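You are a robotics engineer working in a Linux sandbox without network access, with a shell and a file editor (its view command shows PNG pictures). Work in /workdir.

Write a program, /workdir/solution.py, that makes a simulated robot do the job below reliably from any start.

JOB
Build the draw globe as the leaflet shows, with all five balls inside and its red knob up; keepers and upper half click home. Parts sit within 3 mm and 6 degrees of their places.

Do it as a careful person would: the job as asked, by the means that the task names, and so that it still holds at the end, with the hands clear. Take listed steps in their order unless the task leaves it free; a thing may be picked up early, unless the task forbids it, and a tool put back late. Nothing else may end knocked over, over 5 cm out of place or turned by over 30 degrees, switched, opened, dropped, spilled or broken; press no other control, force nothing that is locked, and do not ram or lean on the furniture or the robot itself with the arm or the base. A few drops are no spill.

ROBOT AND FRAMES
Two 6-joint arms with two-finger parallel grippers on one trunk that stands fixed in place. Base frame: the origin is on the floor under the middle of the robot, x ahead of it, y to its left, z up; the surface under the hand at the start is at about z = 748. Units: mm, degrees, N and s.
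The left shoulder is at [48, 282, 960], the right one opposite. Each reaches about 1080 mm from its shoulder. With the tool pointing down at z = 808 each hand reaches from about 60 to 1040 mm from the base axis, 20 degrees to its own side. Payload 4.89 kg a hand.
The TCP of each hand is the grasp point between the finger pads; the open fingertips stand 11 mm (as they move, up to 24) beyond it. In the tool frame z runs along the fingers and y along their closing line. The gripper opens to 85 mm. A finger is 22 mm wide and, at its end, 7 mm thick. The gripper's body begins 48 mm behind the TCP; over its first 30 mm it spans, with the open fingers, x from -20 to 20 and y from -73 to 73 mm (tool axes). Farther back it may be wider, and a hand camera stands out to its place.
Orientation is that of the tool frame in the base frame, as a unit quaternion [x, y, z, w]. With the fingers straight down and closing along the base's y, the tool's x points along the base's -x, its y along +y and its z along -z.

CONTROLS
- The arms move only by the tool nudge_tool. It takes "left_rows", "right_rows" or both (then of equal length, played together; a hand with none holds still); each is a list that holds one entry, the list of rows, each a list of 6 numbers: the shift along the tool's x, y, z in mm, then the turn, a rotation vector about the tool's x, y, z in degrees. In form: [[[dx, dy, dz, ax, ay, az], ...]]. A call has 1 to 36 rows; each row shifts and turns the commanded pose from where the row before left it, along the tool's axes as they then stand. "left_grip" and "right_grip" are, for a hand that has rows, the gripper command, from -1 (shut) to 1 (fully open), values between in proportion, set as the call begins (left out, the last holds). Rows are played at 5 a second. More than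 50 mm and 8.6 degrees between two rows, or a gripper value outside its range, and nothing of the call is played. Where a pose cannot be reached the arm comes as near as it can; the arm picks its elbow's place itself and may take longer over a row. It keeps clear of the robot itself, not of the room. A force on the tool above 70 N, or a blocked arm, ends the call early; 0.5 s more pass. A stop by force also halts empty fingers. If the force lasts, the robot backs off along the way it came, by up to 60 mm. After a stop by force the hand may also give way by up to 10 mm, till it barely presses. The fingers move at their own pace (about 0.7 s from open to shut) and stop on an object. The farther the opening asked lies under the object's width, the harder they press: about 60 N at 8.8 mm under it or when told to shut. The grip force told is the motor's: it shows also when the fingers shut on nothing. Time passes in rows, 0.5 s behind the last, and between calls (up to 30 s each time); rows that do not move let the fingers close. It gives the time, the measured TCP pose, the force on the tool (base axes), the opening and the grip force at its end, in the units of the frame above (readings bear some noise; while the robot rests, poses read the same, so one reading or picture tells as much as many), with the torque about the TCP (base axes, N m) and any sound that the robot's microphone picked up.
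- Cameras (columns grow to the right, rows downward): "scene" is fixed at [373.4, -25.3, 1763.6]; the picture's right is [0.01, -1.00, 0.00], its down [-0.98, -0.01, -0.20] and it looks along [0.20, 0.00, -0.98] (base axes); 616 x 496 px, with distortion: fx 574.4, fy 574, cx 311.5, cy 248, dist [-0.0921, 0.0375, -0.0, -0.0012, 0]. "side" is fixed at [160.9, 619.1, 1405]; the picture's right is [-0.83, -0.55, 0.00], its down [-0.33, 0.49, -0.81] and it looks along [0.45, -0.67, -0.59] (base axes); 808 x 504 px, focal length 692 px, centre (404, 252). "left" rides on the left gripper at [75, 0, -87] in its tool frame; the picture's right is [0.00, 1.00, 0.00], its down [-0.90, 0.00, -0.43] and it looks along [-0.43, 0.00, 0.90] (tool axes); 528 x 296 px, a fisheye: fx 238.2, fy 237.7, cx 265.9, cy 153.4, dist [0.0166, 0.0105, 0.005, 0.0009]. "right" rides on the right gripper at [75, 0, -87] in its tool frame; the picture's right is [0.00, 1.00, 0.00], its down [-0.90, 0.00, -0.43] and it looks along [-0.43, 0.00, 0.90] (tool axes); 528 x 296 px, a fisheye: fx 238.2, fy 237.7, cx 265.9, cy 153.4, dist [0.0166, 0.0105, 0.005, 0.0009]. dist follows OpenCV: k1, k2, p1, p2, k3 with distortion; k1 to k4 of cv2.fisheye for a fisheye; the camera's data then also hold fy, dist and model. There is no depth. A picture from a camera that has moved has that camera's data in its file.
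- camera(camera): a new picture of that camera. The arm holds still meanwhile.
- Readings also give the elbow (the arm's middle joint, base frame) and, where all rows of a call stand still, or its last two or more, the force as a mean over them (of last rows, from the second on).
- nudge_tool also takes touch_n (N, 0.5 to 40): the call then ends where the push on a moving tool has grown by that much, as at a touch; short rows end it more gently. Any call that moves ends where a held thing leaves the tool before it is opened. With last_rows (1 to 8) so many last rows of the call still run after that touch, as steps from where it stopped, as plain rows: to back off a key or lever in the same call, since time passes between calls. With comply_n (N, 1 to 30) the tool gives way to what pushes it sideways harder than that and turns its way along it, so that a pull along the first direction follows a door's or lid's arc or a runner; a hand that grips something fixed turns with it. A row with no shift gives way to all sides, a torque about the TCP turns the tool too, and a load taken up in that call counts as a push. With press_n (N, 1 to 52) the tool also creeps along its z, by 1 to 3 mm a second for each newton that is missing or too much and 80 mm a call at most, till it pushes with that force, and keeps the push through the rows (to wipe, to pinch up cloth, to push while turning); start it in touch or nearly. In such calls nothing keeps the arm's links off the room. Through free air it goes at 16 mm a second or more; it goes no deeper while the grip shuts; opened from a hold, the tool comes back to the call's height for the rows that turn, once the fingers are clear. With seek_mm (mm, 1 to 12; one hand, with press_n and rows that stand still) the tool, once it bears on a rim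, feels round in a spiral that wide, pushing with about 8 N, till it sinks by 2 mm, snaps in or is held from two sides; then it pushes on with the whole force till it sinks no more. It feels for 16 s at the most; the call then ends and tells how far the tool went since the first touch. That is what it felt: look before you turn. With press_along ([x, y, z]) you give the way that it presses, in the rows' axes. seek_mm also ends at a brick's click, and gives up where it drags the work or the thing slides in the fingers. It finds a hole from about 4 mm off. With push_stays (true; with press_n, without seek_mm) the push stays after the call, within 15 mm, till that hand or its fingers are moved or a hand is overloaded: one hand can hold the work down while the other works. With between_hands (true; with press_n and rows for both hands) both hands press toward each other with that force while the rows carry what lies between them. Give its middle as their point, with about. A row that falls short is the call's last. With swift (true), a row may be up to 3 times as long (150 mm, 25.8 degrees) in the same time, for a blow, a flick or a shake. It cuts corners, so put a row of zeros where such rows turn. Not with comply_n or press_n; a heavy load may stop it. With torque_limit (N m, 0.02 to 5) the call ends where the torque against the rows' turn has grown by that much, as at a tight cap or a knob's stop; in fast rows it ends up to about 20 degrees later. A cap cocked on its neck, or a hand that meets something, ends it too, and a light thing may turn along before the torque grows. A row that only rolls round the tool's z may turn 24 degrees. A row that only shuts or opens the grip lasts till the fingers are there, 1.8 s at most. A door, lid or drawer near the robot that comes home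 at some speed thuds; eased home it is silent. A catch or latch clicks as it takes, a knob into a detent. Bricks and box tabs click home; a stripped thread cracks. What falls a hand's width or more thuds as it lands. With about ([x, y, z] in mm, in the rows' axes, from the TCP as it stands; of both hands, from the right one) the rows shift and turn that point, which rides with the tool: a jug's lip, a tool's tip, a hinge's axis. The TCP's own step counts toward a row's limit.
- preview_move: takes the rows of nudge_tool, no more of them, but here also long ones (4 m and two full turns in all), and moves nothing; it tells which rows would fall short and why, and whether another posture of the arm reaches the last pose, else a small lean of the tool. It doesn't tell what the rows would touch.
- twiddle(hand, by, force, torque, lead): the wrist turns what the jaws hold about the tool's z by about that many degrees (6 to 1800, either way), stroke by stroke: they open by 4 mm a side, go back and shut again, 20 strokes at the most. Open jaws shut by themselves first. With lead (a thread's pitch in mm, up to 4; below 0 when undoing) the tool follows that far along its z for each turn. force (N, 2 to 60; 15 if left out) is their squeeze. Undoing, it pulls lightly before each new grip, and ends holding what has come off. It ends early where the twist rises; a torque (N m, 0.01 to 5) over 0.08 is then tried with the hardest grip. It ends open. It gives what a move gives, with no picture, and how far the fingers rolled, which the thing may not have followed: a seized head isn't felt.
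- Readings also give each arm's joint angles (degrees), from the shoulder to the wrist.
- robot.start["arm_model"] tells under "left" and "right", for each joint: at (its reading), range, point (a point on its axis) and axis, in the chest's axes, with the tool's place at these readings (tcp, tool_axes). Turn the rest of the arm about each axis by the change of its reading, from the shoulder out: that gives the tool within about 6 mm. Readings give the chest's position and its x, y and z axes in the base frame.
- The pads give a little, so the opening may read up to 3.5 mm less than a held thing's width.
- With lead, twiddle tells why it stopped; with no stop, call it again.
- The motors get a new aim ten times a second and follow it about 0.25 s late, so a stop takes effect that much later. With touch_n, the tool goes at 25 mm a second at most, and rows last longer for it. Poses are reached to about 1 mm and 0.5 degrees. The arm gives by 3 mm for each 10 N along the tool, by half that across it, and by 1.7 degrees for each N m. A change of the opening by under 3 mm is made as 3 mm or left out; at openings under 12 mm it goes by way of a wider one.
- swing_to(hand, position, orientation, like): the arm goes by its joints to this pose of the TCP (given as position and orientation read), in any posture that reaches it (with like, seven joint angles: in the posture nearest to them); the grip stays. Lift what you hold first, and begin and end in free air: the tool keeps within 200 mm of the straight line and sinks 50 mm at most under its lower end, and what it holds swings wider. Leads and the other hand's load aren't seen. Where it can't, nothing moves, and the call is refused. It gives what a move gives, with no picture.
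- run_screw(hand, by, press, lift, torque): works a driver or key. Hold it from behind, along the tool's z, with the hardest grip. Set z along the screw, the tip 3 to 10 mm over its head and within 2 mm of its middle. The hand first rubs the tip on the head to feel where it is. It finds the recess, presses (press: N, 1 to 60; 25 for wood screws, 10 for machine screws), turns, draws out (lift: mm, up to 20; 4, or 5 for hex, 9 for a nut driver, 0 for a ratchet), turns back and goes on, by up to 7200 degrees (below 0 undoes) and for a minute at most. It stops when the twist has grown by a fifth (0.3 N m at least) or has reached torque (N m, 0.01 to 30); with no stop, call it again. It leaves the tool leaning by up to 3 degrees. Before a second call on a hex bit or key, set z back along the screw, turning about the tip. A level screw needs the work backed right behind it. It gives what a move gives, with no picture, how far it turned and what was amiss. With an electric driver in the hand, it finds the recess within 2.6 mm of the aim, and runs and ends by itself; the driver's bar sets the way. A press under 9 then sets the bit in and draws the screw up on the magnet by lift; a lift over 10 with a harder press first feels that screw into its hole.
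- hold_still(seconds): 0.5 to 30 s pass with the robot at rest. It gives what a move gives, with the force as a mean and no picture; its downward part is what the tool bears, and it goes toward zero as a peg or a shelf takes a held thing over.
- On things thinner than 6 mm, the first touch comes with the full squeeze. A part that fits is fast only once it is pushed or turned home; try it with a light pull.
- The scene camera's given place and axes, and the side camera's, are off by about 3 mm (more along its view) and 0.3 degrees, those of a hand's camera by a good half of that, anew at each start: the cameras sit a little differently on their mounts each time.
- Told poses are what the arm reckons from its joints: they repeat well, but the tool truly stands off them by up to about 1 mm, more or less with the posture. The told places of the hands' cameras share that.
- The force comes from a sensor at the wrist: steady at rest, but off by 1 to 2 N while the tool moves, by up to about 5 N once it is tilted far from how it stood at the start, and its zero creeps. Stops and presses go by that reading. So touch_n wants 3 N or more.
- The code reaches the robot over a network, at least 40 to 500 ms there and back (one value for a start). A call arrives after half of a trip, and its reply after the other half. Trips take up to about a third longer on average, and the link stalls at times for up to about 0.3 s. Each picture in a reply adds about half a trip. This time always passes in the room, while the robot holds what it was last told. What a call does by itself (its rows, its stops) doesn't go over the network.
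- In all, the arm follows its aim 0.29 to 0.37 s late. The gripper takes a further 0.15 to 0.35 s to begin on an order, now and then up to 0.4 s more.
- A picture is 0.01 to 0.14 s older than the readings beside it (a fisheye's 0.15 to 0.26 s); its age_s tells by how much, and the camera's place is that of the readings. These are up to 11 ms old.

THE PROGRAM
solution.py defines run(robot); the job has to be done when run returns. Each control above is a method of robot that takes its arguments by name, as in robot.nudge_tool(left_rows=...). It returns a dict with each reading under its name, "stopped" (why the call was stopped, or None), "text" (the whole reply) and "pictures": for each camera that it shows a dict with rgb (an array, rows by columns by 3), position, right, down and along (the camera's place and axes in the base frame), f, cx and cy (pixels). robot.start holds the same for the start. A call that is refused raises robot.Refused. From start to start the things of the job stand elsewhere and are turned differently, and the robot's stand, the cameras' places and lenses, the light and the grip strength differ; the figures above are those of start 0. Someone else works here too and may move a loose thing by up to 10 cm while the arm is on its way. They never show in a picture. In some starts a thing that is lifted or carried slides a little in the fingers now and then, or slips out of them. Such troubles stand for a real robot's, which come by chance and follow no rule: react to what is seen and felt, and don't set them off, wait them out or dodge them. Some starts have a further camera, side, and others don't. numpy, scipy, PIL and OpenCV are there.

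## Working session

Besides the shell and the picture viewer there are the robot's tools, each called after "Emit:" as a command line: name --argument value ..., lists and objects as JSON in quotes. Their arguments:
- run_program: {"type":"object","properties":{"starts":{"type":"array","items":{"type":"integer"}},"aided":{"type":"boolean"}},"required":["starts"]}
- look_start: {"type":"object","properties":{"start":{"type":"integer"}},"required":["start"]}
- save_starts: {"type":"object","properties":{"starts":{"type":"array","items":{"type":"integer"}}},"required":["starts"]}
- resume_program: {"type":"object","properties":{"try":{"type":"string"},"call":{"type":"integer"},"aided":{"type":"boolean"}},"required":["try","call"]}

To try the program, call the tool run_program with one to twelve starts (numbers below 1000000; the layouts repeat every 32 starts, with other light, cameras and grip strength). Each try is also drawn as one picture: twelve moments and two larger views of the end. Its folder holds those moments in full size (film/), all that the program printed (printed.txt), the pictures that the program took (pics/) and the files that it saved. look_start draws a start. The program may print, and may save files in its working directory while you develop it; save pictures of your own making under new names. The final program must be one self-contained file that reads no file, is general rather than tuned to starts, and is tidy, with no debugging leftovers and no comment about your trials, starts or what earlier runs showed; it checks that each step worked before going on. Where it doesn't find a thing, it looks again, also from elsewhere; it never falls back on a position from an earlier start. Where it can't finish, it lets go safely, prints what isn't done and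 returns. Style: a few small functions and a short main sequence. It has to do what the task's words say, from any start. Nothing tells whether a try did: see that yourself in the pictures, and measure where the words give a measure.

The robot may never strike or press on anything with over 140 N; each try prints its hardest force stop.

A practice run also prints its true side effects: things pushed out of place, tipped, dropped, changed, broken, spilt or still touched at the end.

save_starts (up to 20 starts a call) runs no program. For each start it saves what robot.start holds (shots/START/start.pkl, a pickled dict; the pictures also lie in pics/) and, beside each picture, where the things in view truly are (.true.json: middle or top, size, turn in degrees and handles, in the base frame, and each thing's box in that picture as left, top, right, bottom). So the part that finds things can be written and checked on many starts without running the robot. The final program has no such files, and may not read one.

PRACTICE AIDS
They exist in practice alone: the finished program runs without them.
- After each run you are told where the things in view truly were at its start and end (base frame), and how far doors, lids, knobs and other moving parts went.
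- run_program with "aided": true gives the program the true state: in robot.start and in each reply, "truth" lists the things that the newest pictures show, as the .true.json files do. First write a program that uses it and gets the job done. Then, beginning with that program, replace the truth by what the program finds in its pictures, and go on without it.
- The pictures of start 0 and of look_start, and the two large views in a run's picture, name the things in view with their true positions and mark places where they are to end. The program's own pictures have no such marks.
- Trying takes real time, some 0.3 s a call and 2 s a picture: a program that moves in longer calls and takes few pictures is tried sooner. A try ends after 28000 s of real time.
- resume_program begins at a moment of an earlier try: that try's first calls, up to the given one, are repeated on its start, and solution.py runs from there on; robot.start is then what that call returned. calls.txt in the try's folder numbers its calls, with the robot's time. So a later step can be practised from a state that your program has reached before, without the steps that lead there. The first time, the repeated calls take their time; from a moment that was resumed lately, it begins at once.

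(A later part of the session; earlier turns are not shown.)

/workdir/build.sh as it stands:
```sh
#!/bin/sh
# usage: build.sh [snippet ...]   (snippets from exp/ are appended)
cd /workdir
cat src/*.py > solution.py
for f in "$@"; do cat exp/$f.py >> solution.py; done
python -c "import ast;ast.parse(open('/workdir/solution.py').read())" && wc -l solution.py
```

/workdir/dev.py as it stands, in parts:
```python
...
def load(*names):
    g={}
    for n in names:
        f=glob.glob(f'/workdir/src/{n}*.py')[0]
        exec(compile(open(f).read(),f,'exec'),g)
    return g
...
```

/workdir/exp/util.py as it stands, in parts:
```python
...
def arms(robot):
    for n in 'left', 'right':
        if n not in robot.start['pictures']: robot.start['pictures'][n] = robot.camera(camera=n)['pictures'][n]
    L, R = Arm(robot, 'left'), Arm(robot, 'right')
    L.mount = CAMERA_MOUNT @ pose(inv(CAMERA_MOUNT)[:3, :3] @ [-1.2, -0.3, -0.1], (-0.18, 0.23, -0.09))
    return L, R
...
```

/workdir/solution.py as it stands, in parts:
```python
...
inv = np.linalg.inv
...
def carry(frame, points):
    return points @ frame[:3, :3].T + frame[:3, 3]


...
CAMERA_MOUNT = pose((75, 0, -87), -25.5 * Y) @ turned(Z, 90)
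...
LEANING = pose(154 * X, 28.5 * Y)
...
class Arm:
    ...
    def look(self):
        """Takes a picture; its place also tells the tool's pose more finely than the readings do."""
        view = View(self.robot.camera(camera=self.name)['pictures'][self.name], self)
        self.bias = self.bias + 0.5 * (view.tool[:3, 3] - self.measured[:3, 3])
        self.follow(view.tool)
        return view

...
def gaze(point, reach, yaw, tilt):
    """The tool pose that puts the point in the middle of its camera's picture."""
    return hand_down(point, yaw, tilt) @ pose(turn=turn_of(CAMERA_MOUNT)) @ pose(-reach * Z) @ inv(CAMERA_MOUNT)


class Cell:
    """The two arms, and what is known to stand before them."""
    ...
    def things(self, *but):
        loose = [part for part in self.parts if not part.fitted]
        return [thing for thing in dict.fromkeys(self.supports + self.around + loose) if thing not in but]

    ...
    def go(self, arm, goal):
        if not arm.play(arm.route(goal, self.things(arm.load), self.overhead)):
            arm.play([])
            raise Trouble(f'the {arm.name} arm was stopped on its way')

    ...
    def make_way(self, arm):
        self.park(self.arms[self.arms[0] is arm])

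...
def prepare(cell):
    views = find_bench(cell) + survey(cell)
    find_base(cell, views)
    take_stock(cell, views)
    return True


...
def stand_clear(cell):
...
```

```bash
cd /workdir && cat src/e_arm.py; sed -n 1,140p src/c_vision.py
```

```text
# ------------------------------------------------------------------ the arms

SLIDE = 25  # how far a carried part may sink in the fingers unnoticed


class Trouble(Exception):
    """A step that did not go as planned."""


def blend(start, goal, spin, step):
    """Poses on the straight way to `goal`, going round by `spin` degrees about the tool's z."""
    swing = turn_of(inv(start) @ goal @ turned(Z, -spin))
    shift = goal[:3, 3] - start[:3, 3]
    count = int(max(length(shift) / step, (length(swing) + abs(spin)) / 7.5)) + 1
    return [pose(t * shift) @ start @ pose(turn=t * swing) @ turned(Z, t * spin)
            for t in np.arange(1, count + 1) / count]


def straightened(tool):
    """The tool pose swung the short way till its fingers point down."""
    swing = np.degrees(np.arccos(-tool[2, 2].clip(-1, 1))) * unit(np.cross(Z, -tool[2, :3]))
    return tool @ pose(turn=swing)


class Arm:
    """One arm: where it can reach, what room it takes up, and its calls to the robot."""

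    def __init__(self, robot, name):
        self.robot, self.name = robot, name
        self.side = 1 if name == 'left' else -1
        self.mount, self.offset, self.bias = CAMERA_MOUNT, np.zeros(3), np.zeros(3)
        self.reading, self.clicked = robot.start, False
        self.load = self.hold = self.grasp_view = None
        self.tool = self.measured

        model = robot.start['arm_model'][name]
        points, sideways = np.array(model['point']), np.array(model['axis'][1])
        in_plane = points - np.outer(points @ sideways, sideways)
        self.shoulder = points[0] + robot.start['chest position']
        self.offsets = (points[[3, 4, 5]] - points[0]) @ sideways
        self.upper_arm, self.forearm = length(in_plane[3] - in_plane[1]), length(in_plane[4] - in_plane[3])
        self.hand = abs((points[5] - model['tcp']) @ model['axis'][6])
        self.wrist = length(np.cross(points[5] - model['tcp'], model['axis'][6]))

    @property
    def gap(self):
        return self.reading[f'{self.name}_finger_gap']

    @property
    def squeezing(self):
        return self.reading[f'{self.name}_gripper_force'] > 10

    @property
    def measured(self):
        turn = Rotation.from_quat(self.reading[f'{self.name}_orientation']).as_rotvec(degrees=True)
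        return pose(self.reading[f'{self.name}_position'] + self.offset + self.bias, turn)

    def look(self):
        """Takes a picture; its place also tells the tool's pose more finely than the readings do."""
        view = View(self.robot.camera(camera=self.name)['pictures'][self.name], self)
        self.bias = self.bias + 0.5 * (view.tool[:3, 3] - self.measured[:3, 3])
        self.follow(view.tool)
        return view

    def follow(self, tool):
        self.tool = tool
        if self.load:
            self.load.pose = tool @ self.hold

    def posture(self, tools):
        """For tool poses: how far out of reach (below 0 if within), the last joint's angle, and the
        joints' places."""
        axis, centre = tools[:, :3, 2], tools[:, :3, 3] - self.hand * tools[:, :3, 2]
        out = centre - self.shoulder
        radius = np.maximum(length(out[:, :2]), 140)
        heading = np.arctan2(out[:, 1], out[:, 0]) - np.arcsin(self.offsets[2] / radius)
        ahead = np.outer(np.cos(heading), X) + np.outer(np.sin(heading), Y)
        sideways = np.cross(Z, ahead)
        link = np.cross(axis, sideways)
        slant, link = length(link), unit(link)
        twist = np.degrees(np.arctan2((np.cross(link, -tools[:, :3, 0]) * axis).sum(1),
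                                      (link * -tools[:, :3, 0]).sum(1)))
        wrist = centre - self.wrist * link
        reach = wrist - self.offsets[2] * sideways - self.shoulder
        span = length(reach)
        along = (self.upper_arm ** 2 - self.forearm ** 2 + span ** 2) / (2 * span)
        rise = np.sqrt((self.upper_arm ** 2 - along ** 2).clip(0))
        elbow = self.shoulder + along[:, None] * unit(reach) + rise[:, None] * np.cross(unit(reach), sideways)
        excess = np.max([span / (self.upper_arm + self.forearm) - 0.975, 1 - span / 240, 1 - radius / 260,
                         np.abs(twist) / 165 - 1, 0.3 - slant, -0.2 - (link * ahead).sum(1)], 0)
        chain = [elbow + self.offsets[0] * sideways, self.shoulder + reach + self.offsets[1] * sideways,
                 wrist, centre, centre + 65 * axis]
        return excess, twist, np.stack(chain, 1)

    def strain(self, tools):
        """How awkward tool poses are: far tilted, far twisted or out of reach."""
        excess, twist, _ = self.posture(tools)
        tilt = np.degrees(np.arccos(-tools[:, 2, 2].clip(-1, 1)))
        strain = (tilt / 45) ** 2 / 2 + (tilt / 60) ** 6 + (twist / 155) ** 8
        return np.where((excess < 0) & (tilt < 85), strain, np.inf)

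    def risk(self, tools, things, gap=None, coarseness=1):
        """For each tool pose: 0 with arm, hand and load far from the things, 1 at a touch."""
        tools = np.reshape(tools, (-1, 4, 4))
        excess, _, chain = self.posture(tools)
        shares = np.linspace(0, 1, 5)[:, None, None, None]
        links = chain[:, :-1] * shares + chain[:, 1:] * (1 - shares)
        points = gripper_points(round(self.gap if gap is None else gap), coarseness)
        if self.load and gap is None:
            points = np.vstack([points, np.pad(carry(self.hold, self.load.shape.points), ((0, 0), (0, 1)))])
        placed = points[:, :3] @ tools[:, :3, :3].transpose(0, 2, 1) + tools[:, None, :3, 3]
        total = 40 * excess.clip(0)
        for thing in things:
            room = (thing.distance(links, True, reach=110) - 70).min((0, 2))
            near = thing.distance(placed[:, ::len(points) // 35], reach=-np.inf).min(1) < 70
            room[near] = np.minimum(room[near], (thing.distance(placed[near], True) - points[:, 3]).min(1))
            total += np.where(room > 0, np.exp(-room.clip(0) / thing.doubt), 1 - room)
        return total

    def way(self, start, goal, step):
        twists = self.posture(np.array([start, goal]))[1]
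        return blend(start, goal, twists[1] - twists[0], step)

    def play(self, tools, settle=2, gap=None, **options):
        """Runs through the poses; tells whether it got through without being stopped."""
        steps = [inv(a) @ b for a, b in zip([self.tool, *tools], tools)]
        rows = [[*map(float, step[:3, 3]), *map(float, turn_of(step))] for step in steps] + [[0.0] * 6] * settle
        if gap is not None:
            options[f'{self.name}_grip'] = float(np.clip(gap / 42.5 - 1, -1, 1))
        for first in range(0, len(rows), 36):
            try:
                self.reading = self.robot.nudge_tool(**{f'{self.name}_rows': [rows[first:first + 36]]}, **options)
            except self.robot.Refused as refusal:
                self.follow(self.measured)
                raise Trouble(f'a move was refused: {refusal}') from refusal
            self.clicked |= 'snap' in str(self.reading.get('heard'))
            if self.reading['stopped']:
                break
        goal = [self.tool, *tools][-1]
        error = inv(goal) @ self.measured
        astray = max(length(error[:3, 3]), length(turn_of(error))) > 1.5
        self.follow(self.measured if astray or self.reading['stopped'] or 'press_n' in options else goal)
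        if self.load and self.gap < 4:
            part, self.load = self.load, None
            part.pose = pose((*part.middle[:2], TABLE_HEIGHT + 10))
            raise Trouble('it slipped out of the fingers')
        return not self.reading['stopped']

    def move(self, goal, step=30, **options):
        return self.play(self.way(self.tool, goal, step), **options)

    def shift(self, offset, step=15, **options):
        return self.move(pose(offset) @ self.tool, step, **options)

    def set_gap(self, gap):
        self.play([], settle=1, gap=gap)

    def press(self, force, direction, **options):
        self.play([], settle=6, press_n=force, press_along=(direction @ self.tool[:3, :3]).tolist(), **options)

    def route(self, goal, things, overhead):
        """The lowest way to `goal` that is clear of the things: straight if short, else up, across and down."""
        far = length((goal - self.tool)[:3, 3]) > 130
        allowed = 0.05 + 1.2 * self.risk([self.tool, goal], things).max()
        best, heights = (allowed + 0.7, None), np.arange(min(self.tool[2, 3], goal[2, 3]), 1200, 25)
        for upright, height in itertools.product((False, True), heights):
            raised = [pose(Z * max(0, height - end[2, 3])) @ end for end in (self.tool, goal)]
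            across = [straightened(end) for end in raised] if upright else raised
            corners = [self.tool, raised[0], *across, raised[1], goal]
            legs = [leg for leg in zip(corners, corners[1:]) if not np.allclose(*leg)] or [(goal, goal)]
            crossing = np.array([across[0], *self.way(*across, 20)])
            risk = far * self.risk(crossing, [overhead], self.gap, 3).max()
            if self.load and risk < best[0]:
                risk += min(0.3, self.risk(pose(-SLIDE * Z) @ crossing, things, coarseness=3).max())
            if risk < best[0]:
                risk += self.risk([tool for leg in legs for tool in self.way(*leg, 12)], things).max()
            if risk < best[0]:
                best = risk, [tool for leg in legs for tool in (*self.way(*leg, 20 if self.load else 40), leg[1])][:-1]
            if risk < allowed:
                break
        if best[1] is None:
            raise Trouble(f'the {self.name} arm has no clear way')
        return best[1]


# ------------------------------------------------------------------ pictures

EDGE_CONTRAST = 0.015
GAMMA = 2.2
SURE, LIKELY = 0.8, 0.55


def ramp(values, zero, one):
    return ((values - zero) / (one - zero)).clip(0, 1)


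def edge_tensor(image, faint):
    """Per pixel: the products of the image's slopes, and the square of a slope too faint to count."""
    across, down = (cv2.Scharr(image, -1, dx, 1 - dx, scale=1 / 32) for dx in (1, 0))
    return np.stack([across * across, across * down, down * down, faint ** 2], -1)


class View:
    """A hand camera's picture, with the hand's own fingers as they stood in it."""

    def __init__(self, picture, arm):
        self.arm, self.hand, self.told = arm, gripper_shape(round(arm.gap)), np.eye(4)
        self.told[:3] = np.stack([picture[key] for key in ('right', 'down', 'along', 'position')], 1)
        self.focal = np.array([picture['f'], picture['fy']])
        self.centre = np.array([picture['cx'], picture['cy']])
        self.lens = np.array(picture['dist'])
        self.rgb = cv2.GaussianBlur(picture['rgb'].astype(np.float32), (0, 0), 0.6)
        light = cv2.GaussianBlur((picture['rgb'].astype(np.float32) / 255 + 0.1) ** GAMMA, (0, 0), 0.6)
        self.tensor = edge_tensor(light, EDGE_CONTRAST * GAMMA * cv2.GaussianBlur(light, (0, 0), 2)).mean(2)

    def by_hue(self):
        view, yellow = copy.copy(self), np.log(self.rgb + 8) @ np.float32([0.5, 0.5, -1])
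        view.tensor = edge_tensor(yellow, np.full_like(yellow, 0.04))
        return view

    def suited_to(self, thing):
        """This view; for a ball, which is about as bright as wood, with the edges of hue instead."""
        return self.by_hue if thing.shape is BALL else self

    @property
    def tool(self):
        return pose(self.arm.offset) @ self.told @ inv(CAMERA_MOUNT)

    @property
    def camera(self):
        return self.tool @ self.arm.mount

    def colours(self):
        """Per pixel: how much it looks like each colour, like an edge and like wood in shade."""
        logs = np.log(self.rgb + 8)
        neutral = self.rgb[(np.abs(np.diff(logs)).max(-1) < 0.15) & (self.rgb.min(-1) > 110)]
        white = np.percentile(np.vstack([neutral, np.full((500, 3), 200)]), 70, axis=0)
        red, yellow = np.moveaxis(-np.diff(logs - np.log(white + 8)), -1, 0)
        light = (self.rgb / white).max(-1)
        wood = ramp(red, 0.04, 0.1) * ramp(yellow, 0.1, 0.2) * ramp(yellow - red, -0.04, 0.03)
        patches = ramp(yellow - np.abs(red), 0.18, 0.32) * ramp(red, -0.05, 0) * ramp(light, 0.5, 0.7)
        edge = np.sqrt(self.tensor[..., 0] + self.tensor[..., 2])
        around = cv2.GaussianBlur(edge, (0, 0), 3)
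        return np.stack([
            ramp(light, 0.7, 0.5) * ramp(np.abs(red), 0.13, 0.07) * ramp(np.abs(yellow), 0.2, 0.1),
            wood,
            ramp(light, 0.9, 0.7) * ramp(red, 0.03, 0.1) * ramp(yellow, 0.35, 0.22),
            ramp(red - yellow, 0.15, 0.45),
            cv2.erode(cv2.dilate(patches, np.ones((9, 9))), np.ones((7, 7))),
            cv2.GaussianBlur((edge - around) / (around + 1.5 * np.sqrt(self.tensor[..., 3])), (0, 0), 0.7),
            ramp(light / np.median([1, *light[wood > 0.9]]), 0.92, 0.78)], -1).astype(np.float16)

    def cues(self, backdrop):
        """The colours, less the lit wood of the backdrop, and last where they count at all."""
        cues, everywhere = self.colours.astype(np.float32), np.moveaxis(np.indices(self.rgb.shape[:2])[::-1], 0, -1)
        cues[..., WOOD] *= 1 - 0.75 * self.covered(backdrop) * (1 - cues[..., -1])
        cues[..., -1] = 1
        return cues * (self.within(everywhere) & ~self.covered([Thing(self.hand, self.tool)]))[..., None]

    def covered(self, things):
        mask = np.zeros(self.rgb.shape[:2], np.uint8)
        for thing in things:
            for hull in thing.shape.hulls:
                local = carry(inv(self.camera) @ thing.pose, hull)
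                spots = self.pixels(local[unit(local)[:, 2] > 0.2]).astype(np.int32)
                if len(spots):
                    cv2.fillConvexPoly(mask, cv2.convexHull(spots), 1)
        return cv2.dilate(mask, np.ones((7, 7))) > 0

    def pixels(self, local):
        """Where points given in the camera's frame appear."""
        aside = length(local[..., :2]) + 1e-9
        angle = np.arctan2(aside, local[..., 2])
        bent = angle * (1 + np.polyval([*self.lens[::-1], 0], angle ** 2))
        return local[..., :2] * (bent / aside)[..., None] * self.focal + self.centre

    def project(self, points):
        return self.pixels(carry(inv(self.camera), points))

    def within(self, pixels):
        size = np.array(self.rgb.shape[1::-1])
        return ((pixels > 2) & (pixels < size - 3)).all(-1) & (length(pixels - self.centre) < 262)

    def sees(self, points, things=()):
        """Which points lie in the picture with none of the things, nor the hand, before them."""
        seen, rays = self.within(self.project(points)), self.camera[:3, 3] - points
        sight = points[::10, None] + np.linspace(0, 1, 20)[:, None] * rays[::10, None]
        things = [thing for thing in (Thing(self.hand, self.tool), *things)
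                  if thing.distance(sight, reach=-np.inf).min(initial=np.inf) < 20]
        depth, rays = length(rays) - 25, unit(rays)
        gone = np.full(len(points), 0.7)
        for _ in range(40):
            active = np.flatnonzero(seen & (gone < depth))
            if not len(active):
                break
            room = distance(things, points[active] + gone[active, None] * rays[active])
            seen[active] = room > -0.02
            gone[active] += np.maximum(room, 0.3 * gone[active].clip(max=12))
        return seen

    def outline(self, thing, others=()):
        """The thing's edges that show here, as places and tangents in its own frame."""
        eye = carry(inv(thing.pose), self.camera[:3, 3])
        skin = thing.shape.skin
        rays = unit(eye - skin[:, 0])
        rim = np.abs((rays * skin[:, 1]).sum(1)) < 0.087
        rims = np.stack([skin[rim, 0] + 0.05 * skin[rim, 1], np.cross(skin[rim, 1], rays[rim])], 1)
        edges = np.vstack([thing.shape.creases, rims])
        edges = edges[np.abs((unit(eye - edges[:, 0]) * edges[:, 1]).sum(1)) < 0.97]
        return edges[self.sees(carry(thing.pose, edges[:, 0]), {thing, *others})]

    def edge_normals(self, placing, edges):
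        """Pixels of the edges under a thing-to-camera placing, and the normals to them there."""
        spots = self.pixels(carry(placing, edges[:, 0]))
        along = unit(self.pixels(carry(placing, edges[:, 0] + 0.1 * edges[:, 1])) - spots)
        return spots, along[:, ::-1] * (1, -1)

    def nearest_edges(self, spots, normals, spread):
        """How far along each normal the picture's edge lies (pixels), and how sure that is."""
        steps = np.arange(-np.ceil(5 * spread) - 1, np.ceil(5 * spread) + 2) / 2
        line = (spots[:, None] + steps[:, None] * normals[:, None]).astype(np.float32)
```

```bash
cd /workdir && cat > exp/lf.py <<'EOF'


def run(robot):
    import pickle
    cell = Cell(robot)
    prepare(cell)
    leaflet = cell.around[-1].pose @ LEANING
    arm = cell.arms[1]
    cell.make_way(arm)
    out = []
    for y, z in (-110, 50), (-150, 50), (-70, 50), (-110, 70), (-110, 130), (0, 130), (110, 130), (110, 50), (0, 50):
        point = carry(leaflet, np.array([0, y, z]))
        best = None
        for reach in 140, 150, 165, 180, 200, 240:
            for tilt in -36, -30, -20, -10, 36, 30, 20, 10:
                tool = gaze(point, reach, np.degrees(np.arctan2(leaflet[1, 1], leaflet[0, 1])) - 90, tilt)
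                facing = (tool @ CAMERA_MOUNT)[:3, 2] @ leaflet[:3, 0]
                risk = arm.risk(tool, cell.things())[0]
                score = facing / reach if risk < 0.05 else 0
                if score and (best is None or score > best[0]):
                    best = score, tool, reach, tilt
        if best is None:
            continue
        try:
            cell.go(arm, best[1])
        except Trouble as t:
            print(t); continue
        v = arm.look()
        print(y, z, best[2:])
        out.append((v.camera, v.focal, v.centre, v.lens, v.rgb))
    pickle.dump((leaflet, out), open('leaf.pkl', 'wb'))
    stand_clear(cell)
EOF
./build.sh lf
```

```text
1775 solution.py
```

Emit:
run_program --starts '[12]' --aided true

```text
start 12: the program ran to its end; ended at 143 s after 61 calls; force stops 0; side effects: none; picture: runs/033_start12/film.png
truly, at the start (base frame, mm): draw globe base middle [640.0, 30.0, 752.0], turned -90.0 degrees; forked upright middle [529.0, 109.0, 799.0], turned 58.0 degrees; forked upright middle [453.0, -35.0, 799.0], turned 100.0 degrees; lower globe half middle [705.0, 238.0, 779.0], turned -90.0 degrees; number ball middle [532.0, -220.0, 755.0], turned 66.0 degrees; number ball middle [526.0, -11.0, 747.0], turned -168.0 degrees; number ball middle [451.0, -273.0, 747.0], turned 34.0 degrees; number ball middle [505.0, -21.0, 747.0], turned -41.0 degrees; number ball middle [740.0, 12.0, 747.0], turned 52.0 degrees; hand wheel middle [749.0, 99.0, 761.0], turned -179.0 degrees; axle keeper middle [531.0, 355.0, 748.0], turned 59.0 degrees; axle keeper middle [461.0, 97.0, 748.0], turned -142.0 degrees; upper globe half middle [706.0, -158.0, 785.0], turned -165.0 degrees; batter funnel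 middle [705.0, -415.0, 800.0], turned -90.0 degrees; drip catcher middle [580.0, -380.0, 761.0], turned -90.0 degrees; thumb nut middle [510.0, -380.0, 756.0], turned -90.0 degrees
truly, at the end (base frame, mm): draw globe base middle [640.0, 30.0, 752.0], turned -90.0 degrees; forked upright middle [529.0, 109.0, 799.0], turned 58.0 degrees; forked upright middle [453.0, -35.0, 799.0], turned 100.0 degrees; lower globe half middle [705.0, 238.0, 779.0], turned -90.0 degrees; number ball middle [532.0, -220.0, 755.0], turned 66.0 degrees; number ball middle [526.0, -11.0, 747.0], turned -168.0 degrees; number ball middle [451.0, -273.0, 747.0], turned 34.0 degrees; number ball middle [505.0, -21.0, 747.0], turned -41.0 degrees; number ball middle [740.0, 12.0, 747.0], turned 52.0 degrees; hand wheel middle [749.0, 99.0, 761.0], turned -179.0 degrees; axle keeper middle [531.0, 355.0, 748.0], turned 59.0 degrees; axle keeper middle [461.0, 97.0, 748.0], turned -142.0 degrees; upper globe half middle [706.0, -158.0, 785.0], turned -165.0 degrees; folded blue t-shirt middle [606.0, 508.0, 791.0], turned -90.0 degrees; folded blue t-shirt middle [608.0, 515.0, 771.0], turned -89.0 degrees; bridge bar middle [510.0, -625.0, 754.0], turned -90.0 degrees
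-110 50 (140, -36)
-150 50 (150, -36)
-70 50 (140, -36)
-110 70 (140, -36)
-110 130 (140, -36)
0 130 (140, -36)
110 130 (140, -36)
110 50 (140, -36)
0 50 (140, -36)
```

```bash
cd /workdir && cp final_v2.py solution.py && cat > lf1.py <<'EOF'
import pickle,cv2,numpy as np
leaflet,out=pickle.load(open('runs/033_start12/leaf.pkl','rb'))
def rect(o,y0,y1,z0,z1,s):
    cam,f,c,lens,rgb=o
    ys,zs=np.meshgrid(np.arange(y0,y1,-1/s),np.arange(z1,z0,-1/s))
    P=np.stack([0*ys,ys,zs,0*ys+1],-1)@(np.linalg.inv(cam)@leaflet).T
    a=np.hypot(P[...,0],P[...,1]); th=np.arctan2(a,P[...,2]); b=th*(1+np.polyval([*lens[::-1],0],th**2))
    px=(P[...,:2]*(b/a)[...,None]*f+c).astype(np.float32)
    return cv2.remap(rgb,px[...,0],px[...,1],cv2.INTER_CUBIC).clip(0,255)
if __name__=='__main__':
    im=np.vstack([rect(out[8],210,-210,0,110,3),rect(out[0],210,-210,0,110,3),rect(out[5],210,-210,90,200,3)])
    cv2.imwrite('v/a.png',im[...,::-1])
EOF
python lf1.py
```

```text
[ WARN:0@0.130] global loadsave.cpp:1063 imwrite_ Unsupported depth image for selected encoder is fallbacked to CV_8U.
```

View /workdir/v/a.png

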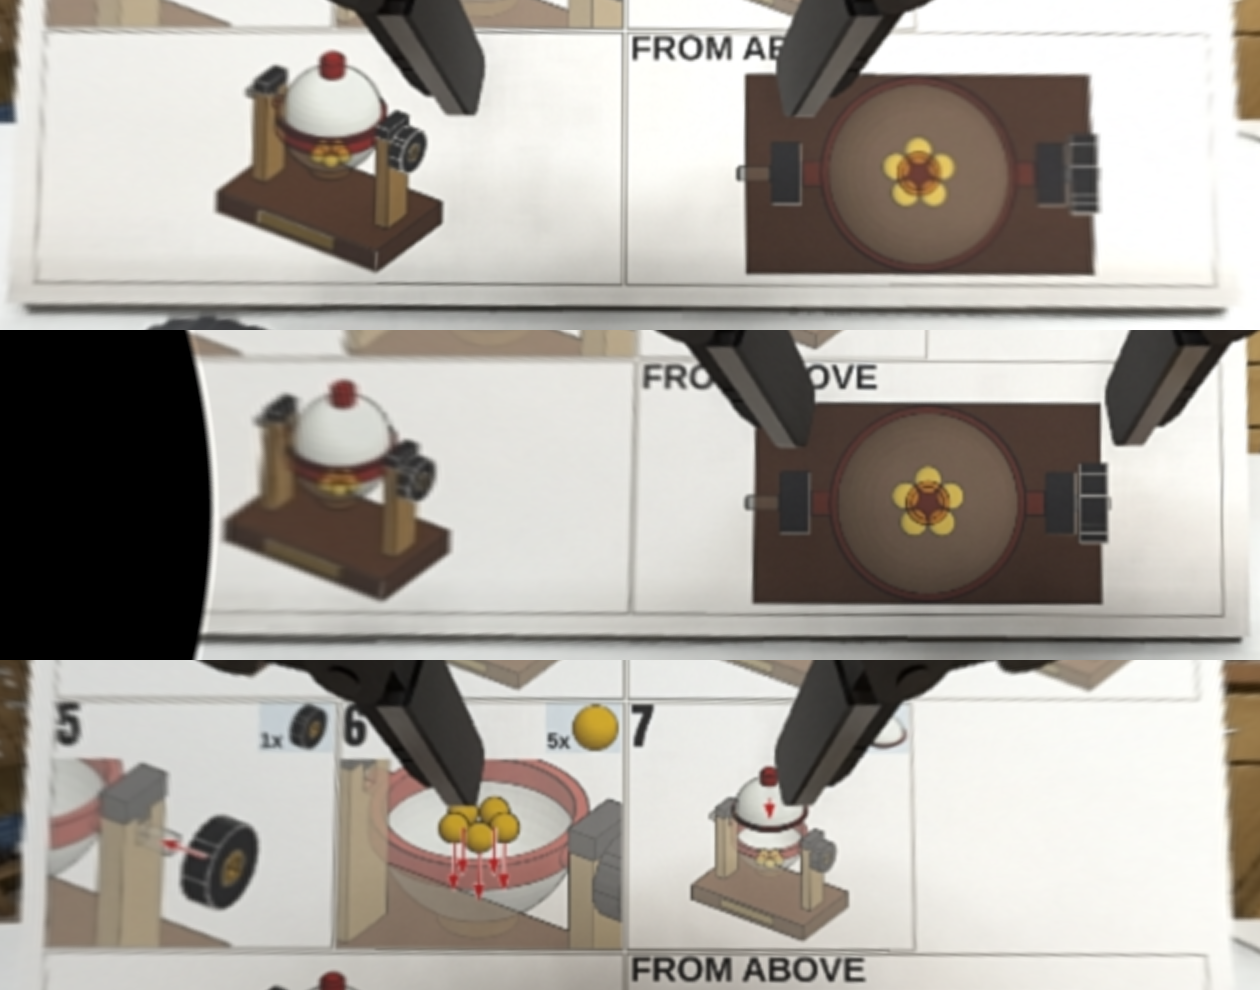

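```bash
cd /workdir && cat > lf2.py <<'EOF'
from lf1 import *
from scipy.signal import find_peaks
from scipy.ndimage import gaussian_filter1d as g
for k in (0,1,2,3):
    im=rect(out[k],-25,-175,10,95,9)
    if k==0: cv2.imwrite('v/a.png',im[...,::-1].astype(np.uint8))
    G=im.mean(-1)
    dark=G<130
    rows=np.flatnonzero(dark[:,1000:1050].mean(1)>.8); 
    cy=(rows[rows>30].min()+rows.max())//2
    def edges(r0,r1,thr=.25):
        p=G[r0:r1].mean(0); d=np.abs(g(p,2,order=1)); i,_=find_peaks(d,height=thr); return i,np.sign(g(p,2,order=1))[i]*d[i]
    i,d=edges(cy+150,cy+200,3); a,b=i[0],i[-1]; sc=190/(b-a); mid=(a+b)/2
    print(k,'cy',cy,'scale',round(sc,4))
    for name,(r0,r1) in dict(axis=(cy-10,cy+10),beside=(cy+35,cy+70),wheel_only=(cy+100,cy+112),wheel_only2=(cy-112,cy-100)).items():
        i,d=edges(r0,r1,.6); print('  ',name,[(round(float((x-mid)*sc),1),round(float(y),1)) for x,y in zip(i,d) if abs(x-mid)*sc>60])
EOF
python lf2.py
```

```text
0 cy 386 scale 0.1815
   axis [(-99.5, -11.6), (-97.2, 5.6), (-94.6, -5.2), (-81.2, -2.5), (-65.1, 4.0), (-63.6, -3.2), (-61.6, 0.7), (63.4, -2.0), (79.9, 4.4), (81.6, -1.7), (82.5, 2.2), (83.7, -5.5), (97.7, 8.4), (100.3, 8.8)]
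   beside [(-94.8, -11.7), (-80.5, -1.2), (-65.1, 4.5), (-63.4, -3.1), (64.0, -0.8), (79.8, 4.8), (81.6, -3.4), (82.5, 2.3), (83.9, -4.4), (98.1, 13.0)]
   wheel_only [(-95.0, -12.3), (82.3, 3.7), (83.9, -3.7), (98.3, 12.0)]
   wheel_only2 [(-93.7, -13.7), (-90.8, 0.8), (82.3, 5.0), (83.9, -7.2), (97.9, 13.2), (101.0, -0.8)]
1 cy 388 scale 0.1816
   axis [(-99.5, -9.1), (-97.4, 3.5), (-94.3, -4.0), (-81.6, -2.0), (-65.0, 1.6), (-62.7, -1.3), (64.1, -1.5), (80.7, 3.0), (82.1, -0.9), (83.2, 2.9), (85.0, -4.7), (97.5, 7.6), (100.3, 9.1)]
   beside [(-95.0, -9.8), (-81.0, -0.9), (-65.4, 1.9), (-62.7, -1.7), (64.1, -1.0), (80.7, 3.7), (82.1, -2.7), (83.2, 3.7), (85.2, -4.4), (98.3, 12.6)]
   wheel_only [(-95.2, -9.9), (83.0, 5.5), (85.2, -4.2), (98.5, 11.9)]
   wheel_only2 [(-94.1, -9.7), (83.2, 4.2), (85.2, -4.1), (98.3, 13.6)]
2 cy 377 scale 0.1815
   axis [(-99.5, -10.8), (-97.2, 6.3), (-95.0, -6.7), (-92.8, 0.7), (-81.6, -2.3), (-65.2, 3.4), (-63.6, -2.2), (62.9, -1.4), (79.6, 3.3), (82.1, 1.5), (83.7, -5.2), (96.6, 6.4), (99.4, 7.1)]
   beside [(-97.5, 0.7), (-95.0, -13.6), (-92.3, 0.6), (-80.7, -0.9), (-65.2, 4.1), (-63.6, -2.8), (63.4, -0.7), (79.6, 4.4), (81.2, -2.9), (83.7, -3.5), (97.4, 11.9)]
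   wheel_only [(-97.7, 0.7), (-95.0, -13.1), (-92.5, 0.6), (-80.5, 1.3), (-64.0, -1.2), (64.9, 2.0), (80.7, -1.6), (83.7, -0.9), (97.9, 11.5)]
   wheel_only2 [(-97.5, 0.6), (-94.8, -14.1), (81.6, 1.8), (83.9, -1.6), (94.8, 3.5), (97.4, 9.4)]
3 cy 422 scale 0.1816
   axis [(-97.5, 0.9), (-94.8, -14.8), (-92.3, 0.9), (-80.7, -0.6), (-65.0, 2.6), (-63.2, -2.6), (63.8, -0.7), (79.9, 3.1), (82.8, 3.4), (84.5, -6.8), (97.5, 10.6)]
   beside [(-94.8, -11.6), (-80.3, 1.1), (-65.2, 0.7), (-63.6, -1.7), (79.9, 1.6), (81.2, -0.6), (82.5, 3.7), (84.5, -3.5), (97.9, 9.7)]
   wheel_only [(-95.0, -13.6), (-92.3, 0.7), (94.6, 11.8)]
   wheel_only2 [(-94.6, -11.1), (-80.3, -1.1), (-65.0, 3.4), (-63.0, -1.9), (63.8, -1.0), (79.6, 1.8), (81.6, -0.8), (82.8, 3.7), (84.3, -4.4), (98.1, 12.0)]
```

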